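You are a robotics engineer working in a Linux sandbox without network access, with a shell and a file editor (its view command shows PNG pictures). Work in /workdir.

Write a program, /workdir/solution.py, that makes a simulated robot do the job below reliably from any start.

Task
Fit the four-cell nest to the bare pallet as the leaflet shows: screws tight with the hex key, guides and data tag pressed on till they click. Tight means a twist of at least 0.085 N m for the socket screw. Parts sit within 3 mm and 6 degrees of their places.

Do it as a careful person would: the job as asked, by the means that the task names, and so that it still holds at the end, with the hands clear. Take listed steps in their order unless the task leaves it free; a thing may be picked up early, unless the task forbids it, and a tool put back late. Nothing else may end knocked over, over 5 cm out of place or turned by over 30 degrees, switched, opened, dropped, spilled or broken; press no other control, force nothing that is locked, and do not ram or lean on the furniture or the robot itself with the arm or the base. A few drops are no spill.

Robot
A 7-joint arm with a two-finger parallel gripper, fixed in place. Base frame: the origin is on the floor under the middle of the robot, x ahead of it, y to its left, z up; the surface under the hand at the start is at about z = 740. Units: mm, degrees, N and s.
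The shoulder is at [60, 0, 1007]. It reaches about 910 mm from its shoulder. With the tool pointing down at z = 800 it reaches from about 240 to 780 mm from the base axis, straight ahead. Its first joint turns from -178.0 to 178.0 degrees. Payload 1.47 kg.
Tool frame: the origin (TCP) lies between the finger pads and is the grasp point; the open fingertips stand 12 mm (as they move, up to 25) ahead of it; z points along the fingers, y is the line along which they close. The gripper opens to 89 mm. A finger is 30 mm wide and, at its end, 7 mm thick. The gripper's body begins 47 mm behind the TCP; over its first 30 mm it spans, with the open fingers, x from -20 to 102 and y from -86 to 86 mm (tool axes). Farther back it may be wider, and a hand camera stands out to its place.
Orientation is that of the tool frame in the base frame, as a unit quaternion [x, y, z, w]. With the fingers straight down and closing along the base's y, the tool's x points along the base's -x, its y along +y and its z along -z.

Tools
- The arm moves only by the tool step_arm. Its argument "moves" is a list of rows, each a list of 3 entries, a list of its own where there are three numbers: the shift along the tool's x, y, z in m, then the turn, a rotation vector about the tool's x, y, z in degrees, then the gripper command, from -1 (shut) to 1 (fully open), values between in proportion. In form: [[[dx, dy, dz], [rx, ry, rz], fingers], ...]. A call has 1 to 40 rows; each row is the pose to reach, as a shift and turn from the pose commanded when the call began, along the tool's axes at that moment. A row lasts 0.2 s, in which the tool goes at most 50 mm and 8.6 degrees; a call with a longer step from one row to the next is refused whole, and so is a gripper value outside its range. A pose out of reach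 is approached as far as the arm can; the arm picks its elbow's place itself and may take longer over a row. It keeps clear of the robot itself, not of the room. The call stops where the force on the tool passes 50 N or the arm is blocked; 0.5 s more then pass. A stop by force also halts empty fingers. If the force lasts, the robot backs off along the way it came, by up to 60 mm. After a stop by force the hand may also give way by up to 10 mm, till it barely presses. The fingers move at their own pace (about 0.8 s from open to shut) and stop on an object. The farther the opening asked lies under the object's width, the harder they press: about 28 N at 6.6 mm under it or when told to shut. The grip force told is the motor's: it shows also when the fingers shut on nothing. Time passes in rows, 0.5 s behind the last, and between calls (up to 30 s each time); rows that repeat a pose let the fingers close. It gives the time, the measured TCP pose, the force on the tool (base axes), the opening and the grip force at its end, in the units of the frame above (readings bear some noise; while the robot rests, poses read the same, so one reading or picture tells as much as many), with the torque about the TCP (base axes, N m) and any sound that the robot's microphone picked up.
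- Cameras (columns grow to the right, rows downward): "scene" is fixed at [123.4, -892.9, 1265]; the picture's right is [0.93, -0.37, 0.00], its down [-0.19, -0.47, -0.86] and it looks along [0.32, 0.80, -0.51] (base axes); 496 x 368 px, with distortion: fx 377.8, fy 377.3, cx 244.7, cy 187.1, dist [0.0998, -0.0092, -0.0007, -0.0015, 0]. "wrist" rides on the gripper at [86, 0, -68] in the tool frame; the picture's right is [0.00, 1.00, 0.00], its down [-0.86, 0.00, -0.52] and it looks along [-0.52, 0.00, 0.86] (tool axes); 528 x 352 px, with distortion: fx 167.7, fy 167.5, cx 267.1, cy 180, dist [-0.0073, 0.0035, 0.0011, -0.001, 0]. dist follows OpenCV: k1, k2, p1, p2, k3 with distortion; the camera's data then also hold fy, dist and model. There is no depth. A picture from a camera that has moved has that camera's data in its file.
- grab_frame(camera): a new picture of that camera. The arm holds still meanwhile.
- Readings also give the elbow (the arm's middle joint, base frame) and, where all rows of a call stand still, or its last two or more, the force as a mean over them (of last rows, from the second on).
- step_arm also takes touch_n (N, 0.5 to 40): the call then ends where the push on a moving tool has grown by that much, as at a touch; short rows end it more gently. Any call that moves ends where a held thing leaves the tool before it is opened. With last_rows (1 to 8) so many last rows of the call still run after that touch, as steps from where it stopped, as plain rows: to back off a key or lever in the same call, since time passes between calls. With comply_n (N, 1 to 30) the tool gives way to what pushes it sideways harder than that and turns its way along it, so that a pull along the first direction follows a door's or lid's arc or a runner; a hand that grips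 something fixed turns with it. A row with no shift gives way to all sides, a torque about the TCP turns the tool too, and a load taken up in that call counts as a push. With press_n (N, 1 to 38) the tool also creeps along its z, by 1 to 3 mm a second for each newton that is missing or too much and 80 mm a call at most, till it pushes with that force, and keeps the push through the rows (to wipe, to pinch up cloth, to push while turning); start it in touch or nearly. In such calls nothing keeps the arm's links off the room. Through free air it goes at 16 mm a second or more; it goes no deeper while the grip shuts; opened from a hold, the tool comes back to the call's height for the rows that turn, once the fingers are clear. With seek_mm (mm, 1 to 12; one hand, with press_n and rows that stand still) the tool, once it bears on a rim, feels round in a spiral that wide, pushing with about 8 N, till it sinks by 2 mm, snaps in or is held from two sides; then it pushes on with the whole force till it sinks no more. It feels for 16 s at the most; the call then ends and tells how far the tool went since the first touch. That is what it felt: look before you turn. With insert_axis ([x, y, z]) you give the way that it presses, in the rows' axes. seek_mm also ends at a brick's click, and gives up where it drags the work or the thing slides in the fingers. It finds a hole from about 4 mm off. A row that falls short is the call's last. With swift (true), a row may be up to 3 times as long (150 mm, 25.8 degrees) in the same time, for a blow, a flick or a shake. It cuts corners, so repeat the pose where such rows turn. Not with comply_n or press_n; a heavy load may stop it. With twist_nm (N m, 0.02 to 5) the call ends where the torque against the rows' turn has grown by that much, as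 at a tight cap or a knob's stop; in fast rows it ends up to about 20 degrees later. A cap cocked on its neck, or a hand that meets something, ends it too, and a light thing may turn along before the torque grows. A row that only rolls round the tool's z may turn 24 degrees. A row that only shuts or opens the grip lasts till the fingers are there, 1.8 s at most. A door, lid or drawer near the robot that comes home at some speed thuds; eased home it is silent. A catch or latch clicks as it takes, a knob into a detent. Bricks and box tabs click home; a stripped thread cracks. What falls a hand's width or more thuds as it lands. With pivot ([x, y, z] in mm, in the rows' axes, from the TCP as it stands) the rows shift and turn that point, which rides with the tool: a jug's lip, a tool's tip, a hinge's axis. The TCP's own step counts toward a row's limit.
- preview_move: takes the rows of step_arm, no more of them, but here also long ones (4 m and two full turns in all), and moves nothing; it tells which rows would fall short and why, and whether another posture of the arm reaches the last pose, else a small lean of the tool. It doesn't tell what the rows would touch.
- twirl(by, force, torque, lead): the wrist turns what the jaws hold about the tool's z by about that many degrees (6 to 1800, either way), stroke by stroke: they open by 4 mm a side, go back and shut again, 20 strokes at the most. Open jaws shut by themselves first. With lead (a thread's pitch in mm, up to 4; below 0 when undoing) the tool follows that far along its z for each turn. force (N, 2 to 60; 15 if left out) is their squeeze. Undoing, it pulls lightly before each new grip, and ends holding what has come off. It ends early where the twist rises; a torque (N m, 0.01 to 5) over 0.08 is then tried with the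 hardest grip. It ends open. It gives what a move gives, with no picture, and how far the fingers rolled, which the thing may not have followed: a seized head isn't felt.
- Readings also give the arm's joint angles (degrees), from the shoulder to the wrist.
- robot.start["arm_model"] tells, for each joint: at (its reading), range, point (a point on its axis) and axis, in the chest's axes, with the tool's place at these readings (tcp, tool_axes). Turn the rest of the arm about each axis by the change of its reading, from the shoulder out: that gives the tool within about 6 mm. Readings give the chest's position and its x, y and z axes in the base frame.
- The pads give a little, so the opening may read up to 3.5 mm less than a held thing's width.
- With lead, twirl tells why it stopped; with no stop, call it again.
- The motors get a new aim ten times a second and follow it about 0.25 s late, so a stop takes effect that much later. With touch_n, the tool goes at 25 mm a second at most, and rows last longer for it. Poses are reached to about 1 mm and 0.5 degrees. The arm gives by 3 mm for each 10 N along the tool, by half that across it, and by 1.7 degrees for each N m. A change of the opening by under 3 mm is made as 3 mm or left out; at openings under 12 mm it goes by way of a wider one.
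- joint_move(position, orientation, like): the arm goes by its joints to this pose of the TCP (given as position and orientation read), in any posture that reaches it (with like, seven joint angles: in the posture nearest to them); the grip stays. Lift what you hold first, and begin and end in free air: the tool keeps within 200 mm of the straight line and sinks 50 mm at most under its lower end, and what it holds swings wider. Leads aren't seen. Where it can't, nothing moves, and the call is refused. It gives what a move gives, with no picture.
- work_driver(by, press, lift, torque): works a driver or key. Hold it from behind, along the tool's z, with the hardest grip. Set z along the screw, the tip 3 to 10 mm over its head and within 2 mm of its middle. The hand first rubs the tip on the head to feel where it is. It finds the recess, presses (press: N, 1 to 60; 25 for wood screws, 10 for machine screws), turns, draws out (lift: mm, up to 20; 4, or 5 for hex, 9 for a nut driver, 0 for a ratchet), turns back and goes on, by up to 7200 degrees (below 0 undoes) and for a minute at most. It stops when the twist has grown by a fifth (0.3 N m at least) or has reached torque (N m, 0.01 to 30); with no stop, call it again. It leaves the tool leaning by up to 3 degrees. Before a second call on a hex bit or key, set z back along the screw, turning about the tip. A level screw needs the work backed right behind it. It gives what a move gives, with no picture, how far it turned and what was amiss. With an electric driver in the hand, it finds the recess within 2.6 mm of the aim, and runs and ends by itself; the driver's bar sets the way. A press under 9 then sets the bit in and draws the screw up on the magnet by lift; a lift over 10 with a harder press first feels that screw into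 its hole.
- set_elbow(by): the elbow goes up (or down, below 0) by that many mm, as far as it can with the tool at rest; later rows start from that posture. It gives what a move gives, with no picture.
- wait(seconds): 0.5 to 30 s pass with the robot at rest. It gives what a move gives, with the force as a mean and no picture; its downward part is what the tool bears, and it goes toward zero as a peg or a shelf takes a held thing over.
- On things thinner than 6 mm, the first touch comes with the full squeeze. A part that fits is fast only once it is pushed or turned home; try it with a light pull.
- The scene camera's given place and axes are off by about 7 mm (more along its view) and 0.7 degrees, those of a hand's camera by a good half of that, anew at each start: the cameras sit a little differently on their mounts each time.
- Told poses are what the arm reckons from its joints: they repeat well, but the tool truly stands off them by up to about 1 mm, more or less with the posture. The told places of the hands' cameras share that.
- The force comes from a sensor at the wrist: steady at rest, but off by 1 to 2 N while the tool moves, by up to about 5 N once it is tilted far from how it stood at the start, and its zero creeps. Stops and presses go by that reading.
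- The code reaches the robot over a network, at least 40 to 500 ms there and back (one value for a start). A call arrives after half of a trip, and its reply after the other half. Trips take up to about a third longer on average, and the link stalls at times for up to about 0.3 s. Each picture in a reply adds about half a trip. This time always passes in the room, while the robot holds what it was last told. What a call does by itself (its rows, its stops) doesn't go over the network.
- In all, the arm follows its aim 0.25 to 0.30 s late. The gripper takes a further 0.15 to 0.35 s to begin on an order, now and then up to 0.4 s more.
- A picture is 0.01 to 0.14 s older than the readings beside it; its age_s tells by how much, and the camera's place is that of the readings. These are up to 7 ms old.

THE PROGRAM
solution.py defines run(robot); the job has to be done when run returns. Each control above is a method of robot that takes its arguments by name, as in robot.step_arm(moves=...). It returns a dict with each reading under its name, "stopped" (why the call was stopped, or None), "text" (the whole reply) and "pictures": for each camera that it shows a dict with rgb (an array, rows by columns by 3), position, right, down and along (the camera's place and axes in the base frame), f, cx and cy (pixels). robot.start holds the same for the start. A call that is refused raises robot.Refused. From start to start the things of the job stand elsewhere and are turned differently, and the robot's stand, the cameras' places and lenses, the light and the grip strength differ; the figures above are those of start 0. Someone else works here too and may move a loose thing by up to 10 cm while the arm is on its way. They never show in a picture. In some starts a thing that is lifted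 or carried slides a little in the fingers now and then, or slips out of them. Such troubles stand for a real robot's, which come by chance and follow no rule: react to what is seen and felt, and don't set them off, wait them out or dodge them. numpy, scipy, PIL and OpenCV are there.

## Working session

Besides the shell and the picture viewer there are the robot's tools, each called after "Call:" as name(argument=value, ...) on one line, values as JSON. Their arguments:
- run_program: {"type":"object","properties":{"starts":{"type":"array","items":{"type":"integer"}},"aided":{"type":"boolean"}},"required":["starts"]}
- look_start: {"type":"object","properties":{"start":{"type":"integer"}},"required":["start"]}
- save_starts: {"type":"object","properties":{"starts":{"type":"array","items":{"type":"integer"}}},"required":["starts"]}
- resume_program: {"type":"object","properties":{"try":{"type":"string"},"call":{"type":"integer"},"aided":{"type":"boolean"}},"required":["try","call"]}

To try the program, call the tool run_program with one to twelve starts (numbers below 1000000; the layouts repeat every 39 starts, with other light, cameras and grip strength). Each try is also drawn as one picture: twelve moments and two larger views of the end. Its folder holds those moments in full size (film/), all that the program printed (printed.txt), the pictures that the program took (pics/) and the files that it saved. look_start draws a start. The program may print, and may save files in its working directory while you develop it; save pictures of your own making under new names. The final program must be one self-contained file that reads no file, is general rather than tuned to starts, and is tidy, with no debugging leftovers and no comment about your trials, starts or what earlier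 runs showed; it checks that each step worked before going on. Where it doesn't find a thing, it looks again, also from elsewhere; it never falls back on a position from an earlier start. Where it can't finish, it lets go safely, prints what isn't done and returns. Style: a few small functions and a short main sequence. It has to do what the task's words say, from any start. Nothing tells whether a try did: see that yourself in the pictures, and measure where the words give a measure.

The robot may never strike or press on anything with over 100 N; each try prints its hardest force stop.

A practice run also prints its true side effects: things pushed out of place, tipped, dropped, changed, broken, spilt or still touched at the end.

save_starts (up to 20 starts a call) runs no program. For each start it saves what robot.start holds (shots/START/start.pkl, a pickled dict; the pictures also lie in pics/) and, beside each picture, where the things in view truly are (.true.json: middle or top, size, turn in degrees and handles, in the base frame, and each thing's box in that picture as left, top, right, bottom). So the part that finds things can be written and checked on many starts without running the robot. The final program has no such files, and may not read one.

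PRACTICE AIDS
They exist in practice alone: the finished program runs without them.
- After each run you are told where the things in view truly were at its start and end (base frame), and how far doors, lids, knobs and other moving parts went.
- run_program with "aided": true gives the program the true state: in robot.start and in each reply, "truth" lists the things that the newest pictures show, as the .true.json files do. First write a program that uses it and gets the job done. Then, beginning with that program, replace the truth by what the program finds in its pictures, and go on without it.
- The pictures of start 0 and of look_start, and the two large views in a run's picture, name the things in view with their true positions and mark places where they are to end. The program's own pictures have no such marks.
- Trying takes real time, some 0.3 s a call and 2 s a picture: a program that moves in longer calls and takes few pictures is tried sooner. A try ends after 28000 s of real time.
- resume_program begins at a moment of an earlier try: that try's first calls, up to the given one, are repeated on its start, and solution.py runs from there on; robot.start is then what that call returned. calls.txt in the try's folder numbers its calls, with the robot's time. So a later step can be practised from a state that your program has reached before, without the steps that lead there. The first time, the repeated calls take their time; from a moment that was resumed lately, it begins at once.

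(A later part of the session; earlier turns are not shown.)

```bash
cd /workdir; cat src/j_handling.py
```

```text
# ---------------------------------------------------------------- handling a part

PULL = 21.0             # N, less than what makes a part slide in the fingers
PECKS = [(0, 0), (1.3, 0), (-1.3, 0), (0, 1.2), (0, -1.2), (1.5, 1.3), (-1.5, -1.3), (1.5, -1.3), (-1.5, 1.3),
         (2.6, 0), (-2.6, 0), (0, 2.4), (0, -2.4), (3.9, 0), (-3.9, 0)]


class Handler(Stock):
    """The single actions on parts."""

    def __init__(self, arm):
        super().__init__(arm)
        self.taken_by = None    # the plan by which the held part was taken
        self.tried = None       # the tool pose that was last made for
        self.doubted = 0 * Z    # where a last look before a grasp has called for a closer one

    def hover(self, tool, joints, height=APPROACH, opening=None):
        """Go to a pose above the tool pose, in a posture like the given one; far out, it may be a little lower."""
        self.tried = tool
        aboves = [self.arm.away(tool, height - less) for less in (0, 6, 12, 18)]
        joints, strain = self.arm.model.solve(aboves, joints)
        i = np.isfinite(strain).argmax()
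        if not np.isfinite(strain[i]):
            raise Trouble('the pose is out of reach')
        self.arm.travel(aboves[i], self.obstacles(), joints[i], opening)

    def feel_down(self, tool, beyond):
        """Go down to the tool pose and a little beyond; returns how far above it something was touched, or None."""
        arm = self.arm
        if arm.aim[2, 3] > tool[2, 3] + 9 and not arm.move(arm.away(tool, 5), stride=5, touch=4):
            return arm.tool[2, 3] - tool[2, 3]
        return None if arm.move(arm.away(tool, -beyond), stride=1.5, touch=2) else arm.tool[2, 3] - tool[2, 3]

    def reach_down(self, tool):
        """Bring the empty hand down to a pose; fingertips that go close to the ground feel for it."""
        arm = self.arm
        drops = np.arange(0, 3, 0.1)
        sunk = hand_boxes(arm.opening).at(np.array([raised(tool, -drop) for drop in drops])).gap(self.supports()) < 0
        room = drops[sunk.argmax()] if sunk.any() else None
        touched = self.feel_down(tool, 0 if room is None else room + 2)
        if touched is not None and touched > (1.5 if room is None else 2.5 - room):
            raise Trouble('something is in the way of the fingers')
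        if room is not None:
            arm.move(tool if touched is None else raised(tool, touched + room))

    def take(self, part, plan):
        arm = self.arm
        tool = plan.start @ plan.hold
        self.hover(tool, plan.joints[0], opening=plan.opening)
        view = arm.look()
        seen = self.fit_near(part, [view])
        in_view = len(outline(view, part.kind, part.pose, self.blockers(part))[0]) > 30
        amiss = seen.match < 0.25 or seen.match > 0.5 and distance(seen.place, part.place) > 3
        if in_view and amiss and distance(part.place, self.doubted) > 2:
            self.doubted, self.tried = part.place, None
            raise Trouble(f'the {part.kind.name} seems to have moved')
        self.reach_down(tool)
        arm.grip(0)
        if not (abs(arm.width - plan.width) < 2.5 if plan.firm else 2 < arm.width < plan.width + 4):
            arm.grip(plan.opening)
            raise Trouble(f'the {part.kind.name} is not properly between the fingers')
        self.loose.remove(part)
        self.taken_by, arm.load, arm.held_width = plan, Part(part.kind, inverse(plan.hold)), arm.width
        if self.depth_in_hole(part) and not self.draw_out(tool):
            self.loose.append(part)
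            self.let_go()
            raise Trouble(f'the {part.kind.name} sticks in its hole')
        arm.move(raised(tool, APPROACH), stride=20)

    def depth_in_hole(self, part):
        depth = self.supports().top(part.place[None])[0] - apply(part.pose, part.kind.points)[:, 2].min()
        return depth if depth > 5 and part.pose[2, 2] > 0.85 else 0

    def draw_out(self, tool):
        """Lift the held part in its hole; where it is wedged, with a steady pull. Returns whether it comes."""
        arm = self.arm
        if arm.move(raised(tool, 14), stride=3, touch=12):
            return True
        for _ in range(20):
            arm.press(-PULL, 8)
            if arm.tool[2, 3] > tool[2, 3] + 20:
                return True
        arm.move(arm.tool)
        return False

    def let_go(self):
        arm = self.arm
        arm.load = None
        arm.grip(min(arm.width + 8, FULL_OPENING))
        arm.rise(APPROACH, stride=15)

    def lay_down(self, goal, joints):
        """Put the held part down in a resting pose, which may be in a hole."""
        part = Part(self.arm.load.kind, goal)
        if self.depth_in_hole(part):
            if not self.insert(goal, joints, self.depth_in_hole(part)):
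                raise Trouble(f'the {part.kind.name} does not go into its hole')
        else:
            tool = goal @ inverse(self.arm.load.pose)
            self.hover(tool, joints)
            self.feel_down(tool, 3)
        self.loose.append(part)
        self.let_go()

    def insert(self, goal, joints, entry):
        """Lower the held part to its goal, by entry into its holes or onto its pins. Returns whether it went in."""
        arm = self.arm
        self.hover(goal @ inverse(arm.load.pose), joints, max(APPROACH, entry + 25))
        self.check_hold()
        tool = goal @ inverse(arm.load.pose)
        arm.move(raised(tool, min(entry + 14, arm.aim[2, 3] - tool[2, 3])))
        if self.feel_down(raised(tool, entry), 4) is not None and not self.find_way_in():
            return False
        if arm.tool[2, 3] > tool[2, 3] + 1:
            arm.move(raised(arm.aim, tool[2, 3] - 1 - arm.aim[2, 3]), stride=2.5, touch=3)
        if arm.load.kind is SCREW and arm.tool[2, 3] > tool[2, 3] + 3:      # it leans in the fingers: set it straight
            arm.move(raised(tool, arm.tool[2, 3] + 0.5 - tool[2, 3]), stride=1)
            arm.move(raised(tool, -1), stride=2.5, touch=3)
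        if arm.load.kind is not SCREW:
            arm.press(8)
        return arm.tool[2, 3] - tool[2, 3] < max(3.5, entry - 5)

    def find_way_in(self):
        """With the held part on a rim, feel for the way in. A part that would turn in the fingers is not dragged."""
        arm = self.arm
        rim = arm.tool
        across = unit(np.cross(rim[:3, 1], Z))
        for i, (x, y) in enumerate(PECKS if arm.load.kind in (SCREW, KEY) else PECKS[:1]):
            if i:
                there = pose(x * across + y * rim[:3, 1]) @ rim
                arm.move(raised(arm.aim, 3), raised(there, 3), stride=3)
                if self.feel_down(there, 4) is None:
                    return True
            arm.press(5, 0.6)
            if arm.tool[2, 3] < rim[2, 3] - 2.5:
                return True
        if arm.load.kind not in (SCREW, KEY):
            arm.press(10, seek_mm=4)
        return arm.tool[2, 3] < rim[2, 3] - 2.5

    def check_hold(self):
        """Notice where the held part has slid or turned in the fingers."""
        arm = self.arm
        if abs(arm.width - arm.held_width) > 3:
            raise Trouble(f'the {arm.load.kind.name} has shifted in the fingers')
        if arm.load.kind is KEY:
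            view = arm.look()
            view.hand = view.hand.grown(-1.5)
            T, (x, y, z, _) = view.tool @ arm.load.pose, view.tool[:3].T
            in_pads = yielding([x, y / 3, z], [x / 3, y], apply(view.tool, 12 * Z) - T[:3, 3])
            fits = [fit_outline(KEY, pose(slide * z) @ T, [view], self.blockers(), in_pads) for slide in (0, 7, 14)]
            seen = max(fits, key=lambda part: part.match)
            if seen.match > 0.5:
                arm.load.pose = inverse(view.tool) @ seen.pose

    def press_home(self, part, force):
        """Press on the top of a part with shut fingers."""
        arm = self.arm
        top = apply(part.pose, (0, 0, part.kind.points[:, 2].max()))
        turns = np.array([tool_axes(side, tilt) for side in range(0, 360, 30) for tilt in (0, -20)])
        tools = pose(top) @ turns @ pose((0, 0, -fingertip(0)))
        joints, strain = arm.model.solve(raised(tools, APPROACH))
        costs = (strain + self.scene(part).penalty(hand_boxes(0), tools) + angle_between(tools[:, :3, 2], -Z) / 4
                 + np.abs(joints - arm.joints).max(1) / 100)
        i = costs.argmin()
        if not np.isfinite(costs[i]):
            raise Trouble(f'the top of the {part.kind.name} is out of reach')
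        self.hover(tools[i], joints[i], opening=0)
        arm.move(raised(tools[i], 16))
        self.feel_down(tools[i], 3)
        arm.press(force, 2.4)
        arm.rise(APPROACH)
        if arm.clearance(arm.joints[None], self.obstacles(), 0, FULL_OPENING)[0] > 3:
            arm.grip(FULL_OPENING)

    def shove(self, part, push):
        arm = self.arm
        self.hover(push.start, push.joints, opening=push.opening)
        touched = self.feel_down(push.start, 4)
        if touched is not None and touched > 3:
            raise Trouble('something is in the way of the fingers')
        height = (touched or 0) + (-1.2 if push.on_top else 1.2 * (touched is not None))
        arm.move(raised(push.start, height))
        arm.move(raised(push.end, height), stride=5, touch=10)
        way = (arm.tool[:3, 3] - push.start[:3, 3]) * [1, 1, 0]
        part.pose = pose(way * max(0, 1 - 3 / np.linalg.norm(way))) @ part.pose
        arm.move(raised(pose(-2 * unit(way)) @ arm.aim, 3), raised(push.start, 3), raised(push.start, APPROACH), stride=20)
```

```bash
cd /workdir; cat src/k_job.py src/z_main.py; diff src_037/h_planning.py src/h_planning.py
```

```text
# ---------------------------------------------------------------- the job

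ATTEMPTS = 30
SCREW_RISE = 5.0        # how far a screw stands up before it is turned in
KEY_REACH = 98.0        # from the TCP to the tip of the held key
KEY_PRESS = 5.2         # N
TIGHT = 0.15            # N m
FIRST_ROLL = -160.0     # the wrist's angle at the start of a stroke
STROKE = np.r_[0, 0, 0, np.linspace(0, 307, 14)]    # five flats of the key, and its play in the socket
STROKES = 28
SOCKET_AIMS = [apply(turn(Z * side), (reach, 0, 0)) for reach, sides in
               ((0, [0, 0]), (1.2, [0, 120, 240, 60, 180, 300]), (0, [0]), (2.2, range(30, 360, 45))) for side in sides]
STAGING_SPOTS = [(-165, -70), (-165, 70), (150, -85), (150, 85)]
RAIL_SPOTS = [(0, 0), (-150, -45), (150, -45), (-198, -70), (-198, 70), (198, -70), (-150, -99), (150, -99)]
SPARE_SPOTS = [(x, y) for x in (-290, -370) for y in (-130, -40, 50)] + [(x, -185) for x in range(-200, 401, 100)]


@dataclass(eq=False)
class Slot:
    """A place where a part belongs."""
    kind: Kind
    pose: np.ndarray
    entry: float            # how far above it the part meets its holes or pins
    needs_click: bool = False
    play: float = 5.5       # by how much the part may lean

    def goals(self):
        """Poses to let the part go in, and their costs; a screw may slide down the rest of the way."""
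        heights = {0: 0.0, 7: 0.2, 11: 0.5, 15: 1.2} if self.kind is SCREW else {0: 0.0}
        poses = [alike(self.kind, raised(self.pose, height)) for height in heights]
        return np.vstack(poses), np.repeat(list(heights.values()), len(poses[0]))

    def holds(self, part):
        """Whether the part sits in the slot; the key may lean and spin a little."""
        foot = (0, 0, self.kind.points[:, 2].min())
        lean, spin = (angle_between(part.pose[:3, i], self.pose[:3, i]) for i in (2, 0))
        spin = 0 if self.kind.is_round else min(spin, 180 - spin) / (3 if self.kind is KEY else 1)
        return (part.kind is self.kind and part.match > 0.45 and max(lean, spin) < self.play
                and distance(apply(part.pose, foot), apply(self.pose, foot)) < 2.2)


def good_rests(kind):
    return [rest for rest in kind.rests if rest is not INVERTED]


def righting_turns(rail):
    """Turns that stand a rail on an edge, from which it tips a quarter turn nearer to upright."""
    up = rail.pose[2, 2]
    return [UPRIGHT] if up > 0.8 else [42 * X, -42 * X] if up > -0.7 else [118 * X, -118 * X]


class Job(Handler):
    """The steps of the job."""

    def __init__(self, arm):
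        super().__init__(arm)
        self.nooks = []         # places that parts had to be pushed out of

    def slots(self, kind, spots, level, entry, needs_click=False):
        return [Slot(kind, self.pallet @ pose((x, y, level + kind.seat)), entry, needs_click) for x, y in spots]

    def persist(self, step, *arguments):
        """Repeat a step till it tells that it is done."""
        for _ in range(ATTEMPTS):
            self.tried = None
            try:
                if step(*arguments):
                    return
            except Trouble as trouble:
                print('trying again:', trouble)
                if self.tried is not None and not isinstance(trouble, Dropped):
                    self.failures.append(self.tried)
                self.recover(trouble)
        raise Stuck('many attempts have failed')

    def put_back(self):
        """Lay a part that is still held down where it came from, or failing that on a free spot."""
        arm = self.arm
        for _ in range(2):
            try:
                return arm.load and self.lay_down(self.taken_by.start, self.taken_by.joints[0])
            except Dropped:
                raise
            except Trouble as trouble:
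                print('while putting back:', trouble)
                arm.rise(APPROACH, stride=15)
        self.set_aside()

    def set_aside(self):
        """Lay the held part down on a free spot, as the present hold allows."""
        arm, kind = self.arm, self.arm.load.kind
        attitudes = [rotation_between(self.pallet, self.taken_by.start)] * (kind is not KEY)
        poses = self.resting_poses(arm.load, STAGING_SPOTS + SPARE_SPOTS, kind.rests + attitudes, spin=15)
        tools = poses @ inverse(arm.load.pose)
        tilts = angle_between(tools[:, :3, 2], -Z)
        poses, tools, tilts = poses[tilts < 72], tools[tilts < 72], tilts[tilts < 72]
        if len(poses):
            joints, strain = arm.model.solve(tools)
            costs = strain + self.scene().penalty(hand_boxes(arm.width, arm.width + 8), tools) + tilts / 30
            if np.isfinite(costs.min()):
                return self.lay_down(poses[costs.argmin()], joints[costs.argmin()])
        raise Trouble(f'there is no place to put the {kind.name} down')

    def recover(self, trouble):
        """Get the hand clear and empty, and find what has been dropped."""
        arm = self.arm
        for _ in range(0 if self.leaflet is None else 2):
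            try:
                place = arm.tool[:3, 3]
                if arm.clearance(arm.joints[None], self.obstacles())[0] < 20:
                    arm.rise(APPROACH, stride=15)
                if isinstance(trouble, Dropped):
                    self.look_for_missing(place)
                return self.put_back()
            except Trouble as further:
                print('while recovering:', further)
                trouble = further

    def withdraw(self):
        """Put down what is still held, or failing that let go of it just over the bench, and take the hand away."""
        arm = self.arm
        with contextlib.suppress(Trouble):
            self.put_back()
        with contextlib.suppress(Trouble):
            if arm.load is not None:
                arm.move(raised(arm.aim, self.bench_top - arm.aim[2, 3]), stride=10, touch=3)
                self.let_go()
        with contextlib.suppress(Trouble):
            arm.rise(100)

    def resting_poses(self, part, spots, turns, spin=180):
        """Poses with the given turns in which the part can be laid down on those of the spots that are free."""
        kind, supports, poses = part.kind, self.supports(), []
        places = apply(self.pallet, [(x, y, 0) for x, y in spots])
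        places[:, 2] = supports.top(places)
        core = np.clip(0.8 * kind.points, [-18, -50, -50], [18, 50, 50])
        rests = np.array([turn(Z * yaw) @ rest for yaw in range(0, 360, 30) for rest in kind.laid(turns)])
        for place in places[np.isfinite(places[:, 2])]:
            laid = pose(place, self.pallet[:3, :3]) @ rests
            free = kind.boxes.at(laid).gap(self.obstacles(part).above(place[2] + 1.5)) > 13
            poses += [alike(kind, T, spin) for T in laid[free] if supports.top(apply(T, core)).min() > place[2] - 1]
        return np.vstack([np.zeros((0, 4, 4))] + poses)

    def plan(self, part, goals, *without, **options):
        return plan_move(self.arm.model, part.kind, (alike(part.kind, part.pose), 0), goals, self.scene(part, *without), **options)

    def move_part(self, part, plan):
        self.take(part, plan)
        self.lay_down(plan.goal, plan.joints[1])

    def plan_to_rest(self, part, spots, turns, *without):
        poses = self.resting_poses(part, spots, turns)
        return self.plan(part, (poses, 0), *without, firm=False) if len(poses) else None

    def plan_staging(self, part, slot):
        """A move that lays the part down so that it can be taken to its slot from there, or None."""
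        def onward(poses):
            return plan_move(self.arm.model, part.kind, (poses, 0), slot.goals(), self.scene(part))

        if part.kind is RAIL:
            return self.plan_to_rest(part, RAIL_SPOTS + SPARE_SPOTS, righting_turns(part))
        ways = []
        for rest in good_rests(part.kind):
            poses = self.resting_poses(part, STAGING_SPOTS + SPARE_SPOTS[:3], [rest])
            first = self.plan(part, (poses, 0), firm=False) if len(poses) else None
            second = first and onward(alike(part.kind, first.goal))
            if first and not second:
                second = onward(poses)
                better = second and self.plan(part, (alike(part.kind, second.start), 0), firm=False)
                if not better:
                    ways.append((np.random.uniform(20, 30) + 5 * (second is None), first))
                first = better
            if first:
                ways.append((first.cost + second.cost, first))
        return min(ways, key=lambda way: way[0], default=(0, None))[1]

    def clear_away(self, part):
        """Move a part that is in the way to a spare spot. Returns whether there was a way."""
        if part.is_standing_key():
            self.fit(max(self.key_holes(), key=lambda hole: distance(hole.pose[:3, 3], part.place)))
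            return True
        part = self.inspect(part)
        plan = self.plan_to_rest(part, SPARE_SPOTS, good_rests(part.kind))
        if plan:
            self.move_part(part, plan)
        return plan is not None

    def rearrange(self, part, slot):
        """Do one thing towards being able to take the part to its slot."""
        plan = self.plan_staging(part, slot)
        if plan is not None:
            return self.move_part(part, plan)
        gaps = {other: other.boxes().gap(part.boxes(), 90.0) for other in self.loose if other is not part}
        neighbours = sorted((other for other in gaps if gaps[other] < 90), key=gaps.get)
        for other in neighbours[:3]:
            if self.plan_to_rest(part, STAGING_SPOTS, good_rests(part.kind), other) and self.clear_away(other):
                return
        push = plan_push(self.arm.model, part, heading(self.pallet[:3, 0]), self.scene(part), self.nooks)
        if push is not None:
            self.nooks.append(part.place)
            return self.shove(part, push)
        if not any(map(self.clear_away, neighbours)):
            raise Trouble(f'there is no way to take the {part.kind.name}')

    def choose(self, slot):
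        """The loose part that is easiest to take to the slot."""
        if not any(part.kind is slot.kind for part in self.loose):
            self.look_for_missing(slot.pose[:3, 3], slot.kind)
        parts = [part for part in self.loose if part.kind is slot.kind]
        if not parts:
            raise Trouble(f'no {slot.kind.name} is to be seen')
        best, limit = min(parts, key=lambda part: distance(part.place, self.arm.tool[:3, 3])), np.inf
        for part in parts if len(parts) > 1 else []:
            plan = self.plan(part, slot.goals(), limit=limit)
            if plan is not None:
                best, limit = part, plan.cost
        return best

    def advance(self, slot):
        """Do one thing towards filling the slot. Returns whether it is filled."""
        kind = slot.kind
        self.put_back()
        for part in self.loose:
            if slot.holds(part):
                return self.settle_in(slot, part)
        room = kind.boxes.at(slot.pose).grown(2) + kind.boxes.at(raised(slot.pose, slot.entry)).grown(2)
        for part in self.loose:
            if part.kind is not kind and part.boxes().gap(room) < 0:
                self.clear_away(part)
                return False
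        in_slot = [part for part in self.loose if part.kind is kind and part.boxes().gap(room) < 0]
        part = self.inspect(in_slot[0] if in_slot else self.choose(slot))
        plan = self.plan(part, slot.goals())
        if plan is None:
            self.rearrange(part, slot)
            return False
        self.take(part, plan)
        clicks = self.arm.clicks
        if not self.insert(plan.goal, plan.joints[1], slot.entry - (plan.goal[2, 3] - slot.pose[2, 3])):
            raise Trouble(f'the {kind.name} does not go in')
        slot.needs_click &= self.arm.clicks == clicks
        self.let_go()
        return self.settle_in(slot, None)

    def settle_in(self, slot, known):
        """See that the part sits in the slot, and press it home where it has to click."""
        arm = self.arm
        part = Part(slot.kind, slot.pose)
        self.loose = [other for other in self.loose if other is not known] + [part]
        if slot.needs_click:
            clicks = arm.clicks
            self.press_home(part, 35)
            slot.needs_click = arm.clicks == clicks
        seen = self.fit_near(part, [arm.look()])
        if not slot.holds(seen):
            seen = self.fit_near(part, self.close_views(part.place, self.obstacles(), self.blockers(part)))
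        if not slot.holds(seen):
            self.look_round(part.place, self.blockers(part))
            return False
        if slot.kind is KEY:
            part.pose = seen.pose
        elif not slot.needs_click:
            self.loose.remove(part)
            self.fitted.append(part)
        return not slot.needs_click

    def fit(self, slot):
        self.persist(self.advance, slot)

    def key_stand(self):
        return Slot(KEY, self.rack @ KEY_STAND, STAND_DEPTH)

    def key_holes(self):
        """The small holes of the rack, in which the key can stand for a while."""
        return [Slot(KEY, self.rack @ pose((x, y, 0)) @ KEY_STAND, 14, play=12) for x, y, _, radius in RACK_DOTS if radius < 3.5]

    def plan_driving(self, key, start, goal):
        """The plan to take the key deep in the fingers and in line with them."""
        leans = np.array([0 * X, 2 * X, -2 * X, 2 * Y, -2 * Y] * 2)
        holds = np.array([pose((0, 0, KEY_TIP[2] + KEY_REACH)) @ tool_axes(side) @ turn(lean)
                          for side, lean in zip(np.repeat((0, 180), 5), leans)])
        joints, strain = self.arm.model.solve(raised(start @ holds, APPROACH))
        costs = strain + distance(leans, 0) + self.scene(key).penalty(hand_boxes(18, 33), start @ holds)
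        i = costs.argmin()
        return Plan(costs[i], 18, 33, start, goal, holds[i], (joints[i], joints[i]), True)

    def take_key(self):
        """Take the key for driving: from its stand or, where that is too far off, by way of a nearer hole."""
        places = [self.key_stand()] + self.key_holes()
        key = self.choose(places[0])
        place = min(places, key=lambda slot: self.plan_driving(key, slot.pose, slot.pose).cost
                    + 2 * (slot is not places[0]) + 3 * (not slot.holds(key)))
        if not place.holds(key):
            self.fit(place)
        key = self.inspect(self.choose(place))
        if not place.holds(key):
            raise Trouble('the key does not stand in its place')
        self.take(key, self.plan_driving(key, key.pose, place.pose))
        self.taken_by.start = place.pose

    def key_tip(self):
        """Where the tip of the held key is in the tool's frame. A key that has shifted much has to be taken anew."""
        self.check_hold()
        tip = apply(self.arm.load.pose, KEY_TIP)
        if abs(tip[0]) > 5 or not -6 < tip[2] - KEY_REACH < 9:
            raise Trouble('the key has shifted in the fingers')
        return tip

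    def is_tight(self, tip, free_twist):
        """Turn the key on slowly and read the twist, then ease it."""
        arm = self.arm
        for _ in range(4):
            arm.rub([arm.aim @ turn(Z * roll) for roll in (4, 8, 9, 9)], KEY_PRESS, pivot=tip.tolist())
            twist = arm.twist - free_twist
            if twist > TIGHT:
                break
        for _ in range(8):
            if arm.twist - free_twist > 0.03:
                arm.move(arm.aim @ turn(-Z * 4))
        return twist > TIGHT

    def tighten(self, slot):
        """Turn the screw of a slot in with the key, stroke by stroke, till it is tight."""
        arm = self.arm
        if arm.load is None:
            self.take_key()
        over = pose(apply(slot.pose, (0, 0, 17)) + KEY_REACH * Z) @ tool_axes(0)
        (joints,), _ = arm.model.solve(raised(over, 30))
        over, joints[6] = over @ turn(Z * (FIRST_ROLL - joints[6])), FIRST_ROLL
        self.hover(over, joints, 30)
        free_twist, aims, lowest = arm.twist, itertools.cycle(SOCKET_AIMS), np.inf
        aim = next(aims)
        for count in range(STROKES):
            tip = self.key_tip()
            on_head = pose(aim) @ over @ pose(KEY_REACH * Z - tip)
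            arm.move(raised(on_head, 3), stride=10)
            stopped = arm.rub([arm.aim @ turn(Z * roll) for roll in STROKE], KEY_PRESS, twist_nm=TIGHT, pivot=tip.tolist())
            tight = stopped and self.is_tight(tip, free_twist)
            height = arm.tool[2, 3] - on_head[2, 3]
            arm.move(raised(arm.aim, 6), raised(arm.aim, 30 - height), stride=10)
            if tight:
                screw = min(self.fitted, key=lambda part: distance(part.place, slot.pose[:3, 3]))
                screw.pose = raised(slot.pose, -SCREW_RISE)
                return True
            if count >= 5 and height > lowest - 0.3:
                aim = next(aims)
            lowest = min(lowest, height) if count >= 4 else np.inf
            arm.swing(joints, raised(over, 30))
        raise Trouble('the screw does not get tight')


def steps(job):
    """The leaflet's steps in their order: what each is called, the job's method for it and what that works on."""
    rails = job.slots(RAIL, RAIL_PLACES, 0, 12)
    screws = job.slots(SCREW, SCREW_HOLES, RAIL_HEIGHT + SCREW_RISE, 23)
    rest = (job.slots(GUIDE, GUIDE_PLACES, 0, 10, needs_click=True) + job.slots(POST, POST_HOLES, RAIL_HEIGHT, 12)
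            + job.slots(PEG, [FOUR_CELL_HOLE], 0, 12) + job.slots(TAG, [TAG_STUD], 0, 8, needs_click=True))
    return ([(f'fit a {slot.kind.name}', job.advance, slot) for slot in rails + screws]
            + [('tighten a screw', job.tighten, slot) for slot in screws]
            + [('put the key back', job.advance, job.key_stand())]
            + [(f'fit a {slot.kind.name}', job.advance, slot) for slot in rest])


def run(robot):
    job, left = Job(Arm(robot)), None
    try:
        job.persist(job.set_up)
        left = steps(job)
        while left:
            job.persist(*left[0][1:])
            left.pop(0)
        print('the nest is fitted')
    except Stuck as reason:
        print(f'{reason}; not done:', 'all of the job' if left is None else ', '.join(name for name, *_ in left))
    job.withdraw()
10c10
<     def __init__(self, width, axes, middle, patch, across, depths, least=0.4, extra=0.0, firm=True):
---
>     def __init__(self, width, axes, middle, patch, across, depths, least=0.4, extra=0.0, firm=True, clear_of=None):
22a23,24
>         if clear_of is not None:
>             self.costs[hand_boxes(width).at(self.poses).gap(clear_of, 3.0) < 3] = np.inf
49,51c51,56
<     KEY: [Holds(18, axes, (0, 0, 43), (20, 6), (0,), (4, 8, 14)) for axes in (ACROSS, REVERSED)]
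<          + [Holds(72, axes, (0, 0, 43), (6, 6), (0, 6, 10), (3, 5, 8, 12), 0.4, 0.5) for axes in (LENGTHWISE, LENGTHWISE @ REVERSED)]
<          + [Holds(18, axes, (x, 0, 43), (10, 6), (0,), (2, 5), 0.4, 2.0, False) for axes in (ENDWISE, ENDWISE @ REVERSED) for x in (-22, 22)]}
---
>     KEY: [Holds(18, axes, (0, 0, 43), (20, 6), (0,), (4, 8, 14), clear_of=SHAFT_END) for axes in (ACROSS, REVERSED)]
>          + [Holds(72, axes, (0, 0, 43), (6, 6), (0, 6, 10), (3, 5, 8, 12), 0.4, 0.5, clear_of=SHAFT_END)
>             for axes in (LENGTHWISE, LENGTHWISE @ REVERSED)]
>          + [Holds(18, axes, (x, 0, 43), (10, 6), (0,), (2, 5), 0.4, 2.0, False, SHAFT_END)
>             for axes in (ENDWISE, ENDWISE @ REVERSED) for x in (-22, 22)]
>          + [Holds(5.5, axes, (0, 0, -22), (0, 10), (0,), (2, 8), 0.4, 4.0, False, KEY_HANDLE) for axes in (ACROSS, LENGTHWISE)]}
82a88
>         failed = np.zeros(len(tools))
85,86c91,92
<             cost += 3 * (parallel & (distance(tools[:, :3, 3], failure[:3, 3]) < 40))
<         return cost
---
>             failed += parallel & (distance(tools[:, :3, 3], failure[:3, 3]) < 40)
>         return np.where(failed < 3, cost + 3 * failed, np.inf)
110a117,122
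> def out_of_reach(model, tools, joints):
>     """Zero where the arm reaches the tool poses and the poses above them, else infinite."""
>     strain = model.solve([tools, backed(tools, APPROACH), raised(tools, APPROACH)], np.tile(joints, (3, 1)))[1]
>     return np.where(np.isfinite(strain.reshape(3, -1).max(0)), 0, np.inf)
> 
> 
137a150,152
>             if total.min() < limit:
>                 total += out_of_reach(model, starts[i] @ hold, pick_joints[i, lean])[:, None]
>                 total += out_of_reach(model, goals[k] @ hold, put_joints[k, lean])
159c174
<     on_shank: bool          # the fingertip draws a screw along by the underside of its head
---
>     on_top: bool            # the fingertip rests on a lying pin and drags it lengthwise
177,179c192,194
< def push_starts(part, way, opening, turns, on_shank):
<     """Tool poses with a fingertip behind the part or on a screw's shank, and how badly they bear on it."""
<     points = apply(part.pose, part.kind.points) - part.place
---
> def push_starts(part, way, opening, turns, on_top):
>     """Tool poses with a fingertip behind the part or on top of it, and how badly they bear on it."""
>     points, bulk = apply(part.pose, part.kind.points), apply(part.pose, part.kind.solids[0])
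186c201,203
<     if part.kind is SCREW and part.pose[2, 2] < -0.85:
---
>     if on_top:
>         heights = {top: 1}
>     elif part.kind is SCREW and part.pose[2, 2] < -0.85:
187a205,206
>     elif part.kind is SCREW and bulk[:, 2].min() > bottom + 2:
>         heights[bulk[:, 2].min() + 1.2] = 0.5
189a209
>     aim = bulk.mean(0) if on_top else (part.place + bulk.mean(0)) / 2
194,201c214,219
<         across, front = tip[tip[:, 2] < lowest + 5] @ aside, (tip[tip[:, 2] < lowest + 9] @ way).max()
<         if on_shank:
<             spot = apply(part.pose, (0, 0, 6)) + 3 * Z - front * way
<         else:
<             spot = part.place + height * Z + ((points @ way).min() - front - 2.5) * way
<         for offset in np.linspace(across.min() + 1, across.max() - 1, 5):
<             poses.append(pose(spot - offset * aside - lowest * Z) @ T)
<             costs.append(heights[height] + 8 / (2 + min(offset - across.min(), across.max() - offset)))
---
>         across, along = (tip[tip[:, 2] < lowest + rise] @ axis for axis, rise in
>                          zip((aside, way), (0.5, 0.5) if on_top else (5, 9)))
>         backs = np.linspace(along.min(), along.max(), 7)[1:-1] if on_top else [along.max() + 2.5 - ((points - aim) @ way).min()]
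>         for offset, back in itertools.product(np.linspace(across.min() + 1, across.max() - 1, 5), backs):
>             poses.append(pose((*(aim - offset * aside - back * way)[:2], height - lowest)) @ T)
>             costs.append(heights[height] + 8 / (2 + max(0, min(offset - across.min(), across.max() - offset))))
209,210c227,228
<     if part.kind is SCREW and abs(part.pose[2, 2]) < 0.5:
<         ways.append((unit(part.pose[:3, 2] * [1, 1, 0]), True))
---
>     if part.kind in (SCREW, POST, PEG) and abs(part.pose[2, 2]) < 0.5:
>         ways += [(unit(part.pose[:3, 2] * [s, s, 0]), True) for s in (-1, 1)]
214c232
<         way, on_shank = ways[k]
---
>         way, on_top = ways[k]
220c238
<             tools, costs = push_starts(part, way, opening, turns, on_shank)
---
>             tools, costs = push_starts(part, way, opening, turns, on_top)
233c251
<                     best = Push(costs[i], opening, tools[i], ends[i], joints[i], on_shank)
---
>                     best = Push(costs[i], opening, tools[i], ends[i], joints[i], on_top)
```

```bash
cd /workdir; cat src/a_geometry.py src/b_models.py
```

```text
"""Fit the four-cell nest to the bare pallet.

The hand camera is calibrated on the pallet's holes and finds the loose parts. Each part is
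grasped so that one turn of the hand brings it to its place; where that is not possible it is
first laid down in a better pose. Lengths are in mm, angles in degrees, poses are 4 x 4 matrices
in the robot's base frame.
"""
import contextlib
import itertools
from dataclasses import dataclass

import cv2
import numpy as np
from scipy.optimize import least_squares
from scipy.spatial.transform import Rotation

X, Y, Z = np.eye(3)


class Trouble(Exception):
    """A step did not work; it may be tried again."""


class Stuck(Exception):
    """A step cannot be done."""


# ---------------------------------------------------------------- geometry

def pose(place=(0, 0, 0), axes=None):
    T = np.eye(4)
    T[:3, 3] = place
    if axes is not None:
        T[:3, :3] = axes
    return T


def turn(rotvec):
    return pose(axes=Rotation.from_rotvec(rotvec, degrees=True).as_matrix())


def nudged(T, step):
    """T shifted by step[:3] and turned about its own origin by step[3:], in base axes."""
    return pose(T[:3, 3] + step[:3], turn(step[3:6])[:3, :3] @ T[:3, :3])


def raised(T, height):
    return pose((0, 0, height)) @ T


def backed(tool, length):
    """The tool pose moved as nearly upwards as the fingers can slide along what is between them."""
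    across = tool[..., :3, 1]
    moved = tool.copy()
    moved[..., :3, 3] += length * unit(Z - across * across[..., 2:])
    return moved


def apply(T, points):
    return np.asarray(points, float) @ T[:3, :3].T + T[:3, 3]


def inverse(T):
    return np.linalg.inv(T)


def unit(v):
    return v / np.linalg.norm(v, axis=-1, keepdims=True)


def distance(a, b):
    return np.linalg.norm(np.subtract(a, b), axis=-1)


def heading(v):
    return np.degrees(np.arctan2(v[..., 1], v[..., 0]))


def angle_between(a, b):
    return np.degrees(np.arccos(np.clip(np.sum(a * b, axis=-1), -1, 1)))


def wrapped(angle):
    return (angle + 180) % 360 - 180


def rotation_between(A, B):
    """The rotation vector, in A's axes, that turns pose A's axes into pose B's."""
    return Rotation.from_matrix(A[:3, :3].T @ B[:3, :3]).as_rotvec(degrees=True)


def tool_axes(side, tilt=0.0):
    """Fingers down, the camera towards the heading `side`, leaning towards the camera by `tilt`."""
    return turn(Z * side) @ pose(axes=np.diag([1.0, -1.0, -1.0])) @ turn(-Y * tilt)


@dataclass
class Boxes:
    """Oriented boxes: poses (..., n, 4, 4) and half sizes (n, 3)."""
    poses: np.ndarray
    halves: np.ndarray

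    @staticmethod
    def of(*extents):
        """From (x0, x1, y0, y1, z0, z1) extents."""
        limits = np.array(extents, float).reshape(-1, 3, 2)
        poses = np.array([pose(middle) for middle in limits.mean(2)]).reshape(-1, 4, 4)
        return Boxes(poses, np.abs(limits[..., 1] - limits[..., 0]) / 2)

    def __add__(self, other):
        return Boxes(np.concatenate([self.poses, other.poses]), np.concatenate([self.halves, other.halves]))

    def at(self, T):
        return Boxes(T[..., None, :, :] @ self.poses, self.halves)

    def grown(self, by):
        return Boxes(self.poses, self.halves + by)

    def above(self, height):
        """Those of the boxes that stand higher."""
        higher = self.poses[:, 2, 3] + np.sum(np.abs(self.poses[:, 2, :3]) * self.halves, 1) > height
        return Boxes(self.poses[higher], self.halves[higher])

    def gap(self, fixed, enough=30.0):
        """Clearance to the fixed boxes, by separating axes, for each leading index of the poses."""
        lead, count = self.poses.shape[:-3], len(self.halves)
        if len(self.poses) > 150 and lead:
            return np.concatenate([Boxes(self.poses[i:i + 150], self.halves).gap(fixed, enough)
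                                   for i in range(0, len(self.poses), 150)])
        poses = self.poses.reshape(-1, 4, 4)
        halves = np.tile(self.halves, (len(poses) // count, 1))
        offsets = np.einsum('abj,bjk->abk', poses[:, None, :3, 3] - fixed.poses[:, :3, 3], fixed.poses[:, :3, :3])
        outside = np.linalg.norm(np.maximum(np.abs(offsets) - fixed.halves, 0), axis=2)
        a, b = np.nonzero(outside - np.linalg.norm(halves, axis=1)[:, None] < enough)
        R = fixed.poses[b, :3, :3].transpose(0, 2, 1) @ poses[a, :3, :3]
        t, ha, hb, Q = offsets[a, b], halves[a], fixed.halves[b], np.abs(R)
        gaps = np.maximum((np.abs(t) - hb - np.einsum('nij,nj->ni', Q, ha)).max(1),
                          (np.abs(np.einsum('ni,nij->nj', t, R)) - ha - np.einsum('ni,nij->nj', hb, Q)).max(1))
        for i, j in itertools.product(range(3), repeat=2):
            k, l, m, n = (i + 1) % 3, (i + 2) % 3, (j + 1) % 3, (j + 2) % 3
            apart = (np.abs(t[:, l] * R[:, k, j] - t[:, k] * R[:, l, j]) - hb[:, k] * Q[:, l, j]
                     - hb[:, l] * Q[:, k, j] - ha[:, m] * Q[:, i, n] - ha[:, n] * Q[:, i, m])
            norm = np.sqrt(np.maximum(1 - R[:, i, j] ** 2, 1e-9))
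            gaps = np.where(norm > 0.05, np.maximum(gaps, apart / norm), gaps)
        least = np.full(len(poses) // count, enough)
        np.minimum.at(least, a // count, gaps)
        return least.reshape(lead)

    def top(self, points):
        """The height of the highest box under each point; the boxes are taken as level."""
        heights = np.full(points.shape[:-1], -np.inf)
        for T, half in zip(self.poses, self.halves):
            inside = (np.abs((points - T[:3, 3])[..., :2] @ T[:2, :2]) <= half[:2]).all(-1)
            heights[inside] = np.maximum(heights[inside], T[2, 3] + half[2])
        return heights

    def ray_hits(self, eye, ends):
        """For each ray from eye to an end: the fraction of its length at which it meets a box."""
        start = np.einsum('bj,bjk->bk', eye - self.poses[:, :3, 3], self.poses[:, :3, :3])
        way = np.einsum('nj,bjk->nbk', ends - eye, self.poses[:, :3, :3])
        way = np.where(np.abs(way) < 1e-9, 1e-9, way)
        one, other = (-self.halves - start) / way, (self.halves - start) / way
        enter, leave = np.minimum(one, other).max(2), np.maximum(one, other).min(2)
        return np.where((enter < leave) & (enter > 0), enter, np.inf).min(1, initial=np.inf)


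# ---------------------------------------------------------------- the hand

FULL_OPENING = 88.9
PAD_HALF_WIDTH = 15.2


def fingertip(opening):
    """How far the fingertips stand ahead of the TCP; they swing on 55 mm links."""
    return np.sqrt(55.0 ** 2 - (opening / 2 - 9) ** 2) - 29.9


def finger_boxes(narrow, wide=None):
    """The room that the fingers take while they move between two openings."""
    wide = narrow if wide is None else wide
    tip = max(fingertip(narrow), fingertip(wide))
    back = min(fingertip(narrow), fingertip(wide))
    extents = []
    for s in (-1, 1):
        extents += [(-PAD_HALF_WIDTH, PAD_HALF_WIDTH, s * narrow / 2, s * (wide / 2 + 7), back - 40, tip),
                    (-11, 11, s * narrow / 2, s * (wide / 2 + 13), back - 40, tip - 8),
                    (-15, 15, s * narrow / 2, s * (wide / 2 + 22), back - 55, tip - 38),
                    (-9, 9, s * 20, s * min(wide / 2 + 54, 88), -100, tip - 51)]
    return Boxes.of(*extents)


PALM = Boxes.of((-23, 23, -52, 52, -75, -46), (-31, 31, -52, 52, -115, -75))
HAND_BODY = (PALM + Boxes.of((-39, 39, -52, 52, -150, -115), (-50, 50, -50, 50, -290, -150),
                             (-57, -30, -22, 22, -118, -79))
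             + Boxes.of((-13, 13, -20, 20, -13, 13), (-70, 0, -8, 8, -7, 7)).at(pose((89, 0, -80)) @ turn(-Y * 31)))


def hand_boxes(narrow, wide=None):
    return finger_boxes(narrow, wide) + HAND_BODY


# ---------------------------------------------------------------- the station

# Pallet frame: origin in the middle of its top, x towards the coding holes, the 4 CELLS hole at -y.
BENCH_TOP = 740.0
PALLET_HEIGHT = 30.0
RAIL_HEIGHT = 22.0
SCREW_HOLES = [(108, 45), (-108, 45), (108, -45), (-108, -45)]
POST_HOLES = [(71, 45), (-71, 45), (71, -45), (-71, -45)]
RAIL_PLACES = [(0, 45), (0, -45)]
GUIDE_PLACES = [(0, 85.5), (0, -85.5)]
FOUR_CELL_HOLE = (180, -40)
TAG_STUD = (-180, 0)
PALLET_DOTS = np.array([(x, y, 0, 3) for x, y in SCREW_HOLES] + [(180, y, 0, 4) for y in (-40, 0, 40)], float)
PALLET_BODY = Boxes.of((-219, 219, -120, 120, -30, 0), (-223, 223, -124, 124, -30, -14))
PALLET_PINS = Boxes.of(*[(x - r, x + r, y - r, y + r, 0, top) for x, y, r, top in
                         [(x, y, 4, 12) for x in (-30, 30) for _, y in RAIL_PLACES]
                         + [(x, y, 3, 10) for x in (-18, 18) for _, y in GUIDE_PLACES] + [(*TAG_STUD, 4, 8)]])

# Rack frame: origin on the bench under the key's stand, axes like the pallet's.
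RACK_DOTS = np.array([(x, y, 18, r) for x in (-100, -55) for y, r in ((25, 4.2), (-20, 4.2), (-65, 3.1), (-110, 3.1))]
                     + [(0, -100, 18, 4.2)], float)
RACK_BODY = Boxes.of((-130, 40, -140, 55, 0, 4), (-117.5, -37.5, -127.5, 42.5, 0, 18),
                     (-15, 15, -115, -85, 0, 18), (-15, 15, -15, 15, 0, 40))
KEY_STAND = pose((0, 0, 56)) @ turn(Z * 90)
STAND_DEPTH = 36.0


# Leaflet frame: origin in the middle of the board's lower edge, y backwards.
LEAFLET_BOXES = (Boxes.of((-213, 213, -3, 8, 0, 300)).at(turn(-X * 26.8))
                 + Boxes.of((-213, 213, 0, 196, 0, 6), (-213, 213, 70, 196, 0, 130)))


# ---------------------------------------------------------------- the parts

def block(*profile):
    """The corners of a body with the given (half length, half width, z) sections."""
    return np.array([(s * x, t * y, z) for x, y, z in profile for s in (-1, 1) for t in (-1, 1)], float)


def turned(*profile):
    """Points on a round body with the given (radius, z) corners."""
    angles = np.radians(np.arange(0, 360, 15))
    return np.array([(r * np.cos(a), r * np.sin(a), z) for r, z in profile for a in angles])


@dataclass(eq=False)
class Kind:
    """A kind of part. Its frame has the origin in the middle, and z up when it is fitted."""
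    name: str
    solids: list            # convex pieces
    shown: int              # so many of the pieces have the kind's colour
    colour: object          # a range of hues, BLACK or BEIGE
    mix: tuple              # weights of red, green and blue that make it stand out
    rests: list             # turns that lay it down stably
    seat: float             # the middle's height over the face that it is fitted on
    is_round: bool = True

    def __post_init__(self):
        self.points = np.vstack(self.solids)
        self.boxes = Boxes.of(*[np.c_[s.min(0), s.max(0)].ravel() for s in self.solids])
        self.size = np.ptp(self.points, axis=0).max()

    def laid(self, turns):
        """Its poses on a level at height zero, for the given turns."""
        return [raised(T, -apply(T, self.points)[:, 2].min()) for T in map(turn, turns)]


BLACK, BEIGE = 'black', 'beige'
UPRIGHT, LYING, ON_END, INVERTED = 0 * X, 90 * X, 90 * Y, 180 * X
RAIL = Kind('rail', [block((122, 14, -11), (122, 14, 11))], 1, BEIGE, (3.5, 0, -3.5), [UPRIGHT, LYING], 11, False)
GUIDE = Kind('side guide', [block((32, 9, -20), (32, 9, 16), (28.3, 5.3, 20))], 1, (97, 112), (-1, 0, 1), [UPRIGHT, LYING, ON_END], 20, False)
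TAG = Kind('data tag', [turned((15.5, -8), (16, -7), (16, 6.5), (14.5, 8))], 1, (11, 22), (1, 0, -1), [UPRIGHT, LYING], 8)
PEG = Kind('coding peg', [turned((10, -7), (10, 15), (7.3, 19)), turned((4, -19), (4, -7))], 1, (23, 33), (0, 1, -1),
           [UPRIGHT, LYING, INVERTED], 7)
POST = Kind('stop post', [turned((7.3, -5.5), (8, -4.5), (8, 11.3), (5.7, 16)), turned((4, -16), (4, -6))], 1, (34, 52), (0, 1, -1),
            [UPRIGHT, LYING, INVERTED], 4)
SCREW = Kind('screw', [turned((5, 11), (5, 17)), turned((2.4, -17), (3, -16), (3, 11))], 2, BLACK, (-0.3, -0.4, -0.3),
             [85.5 * X, INVERTED], -11)
KEY = Kind('hex key', [block((36, 5.5, 34), (32.5, 9, 34), (36, 5.5, 49.5), (32.5, 9, 49.5), (33.5, 3, 52), (30, 6.5, 52)),
                       turned((2.0, -52), (2.6, -51), (2.6, 34))], 1, (166, 184), (1, -1, 0), [86 * X, 68 * Y, INVERTED], 52, False)
KEY_SHAFT = Kind('shaft', KEY.solids[1:], 1, BLACK, SCREW.mix, [], 52)
KEY_TIP = (0, 0, -52)
KEY_HANDLE, SHAFT_END = Boxes.of((-36, 36, -9, 9, 34, 52)), Boxes.of((-3, 3, -3, 3, -52, 10))
RAIL_DOTS = np.array([(s * x, 0, 11, r) for s in (-1, 1) for x, r in ((108, 3.3), (71, 4), (30, 4))], float)
FACE_DOTS = {RAIL: RAIL_DOTS[:, :3], GUIDE: np.array([(-18, 0, -20), (18, 0, -20)]), TAG: np.array([(0, 0, -8)])}


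@dataclass(eq=False)
class Part:
    kind: Kind
    pose: np.ndarray
    match: float = 1.0      # how well the pictures agree with it, from 0 to 1

    @property
    def place(self):
        return self.pose[:3, 3]

    def boxes(self):
        return self.kind.boxes.at(self.pose)

    def is_upright_rail(self):
        return self.kind is RAIL and self.pose[2, 2] > 0.8

    def is_standing_key(self):
        return self.kind is KEY and self.pose[2, 2] > 0.95
```

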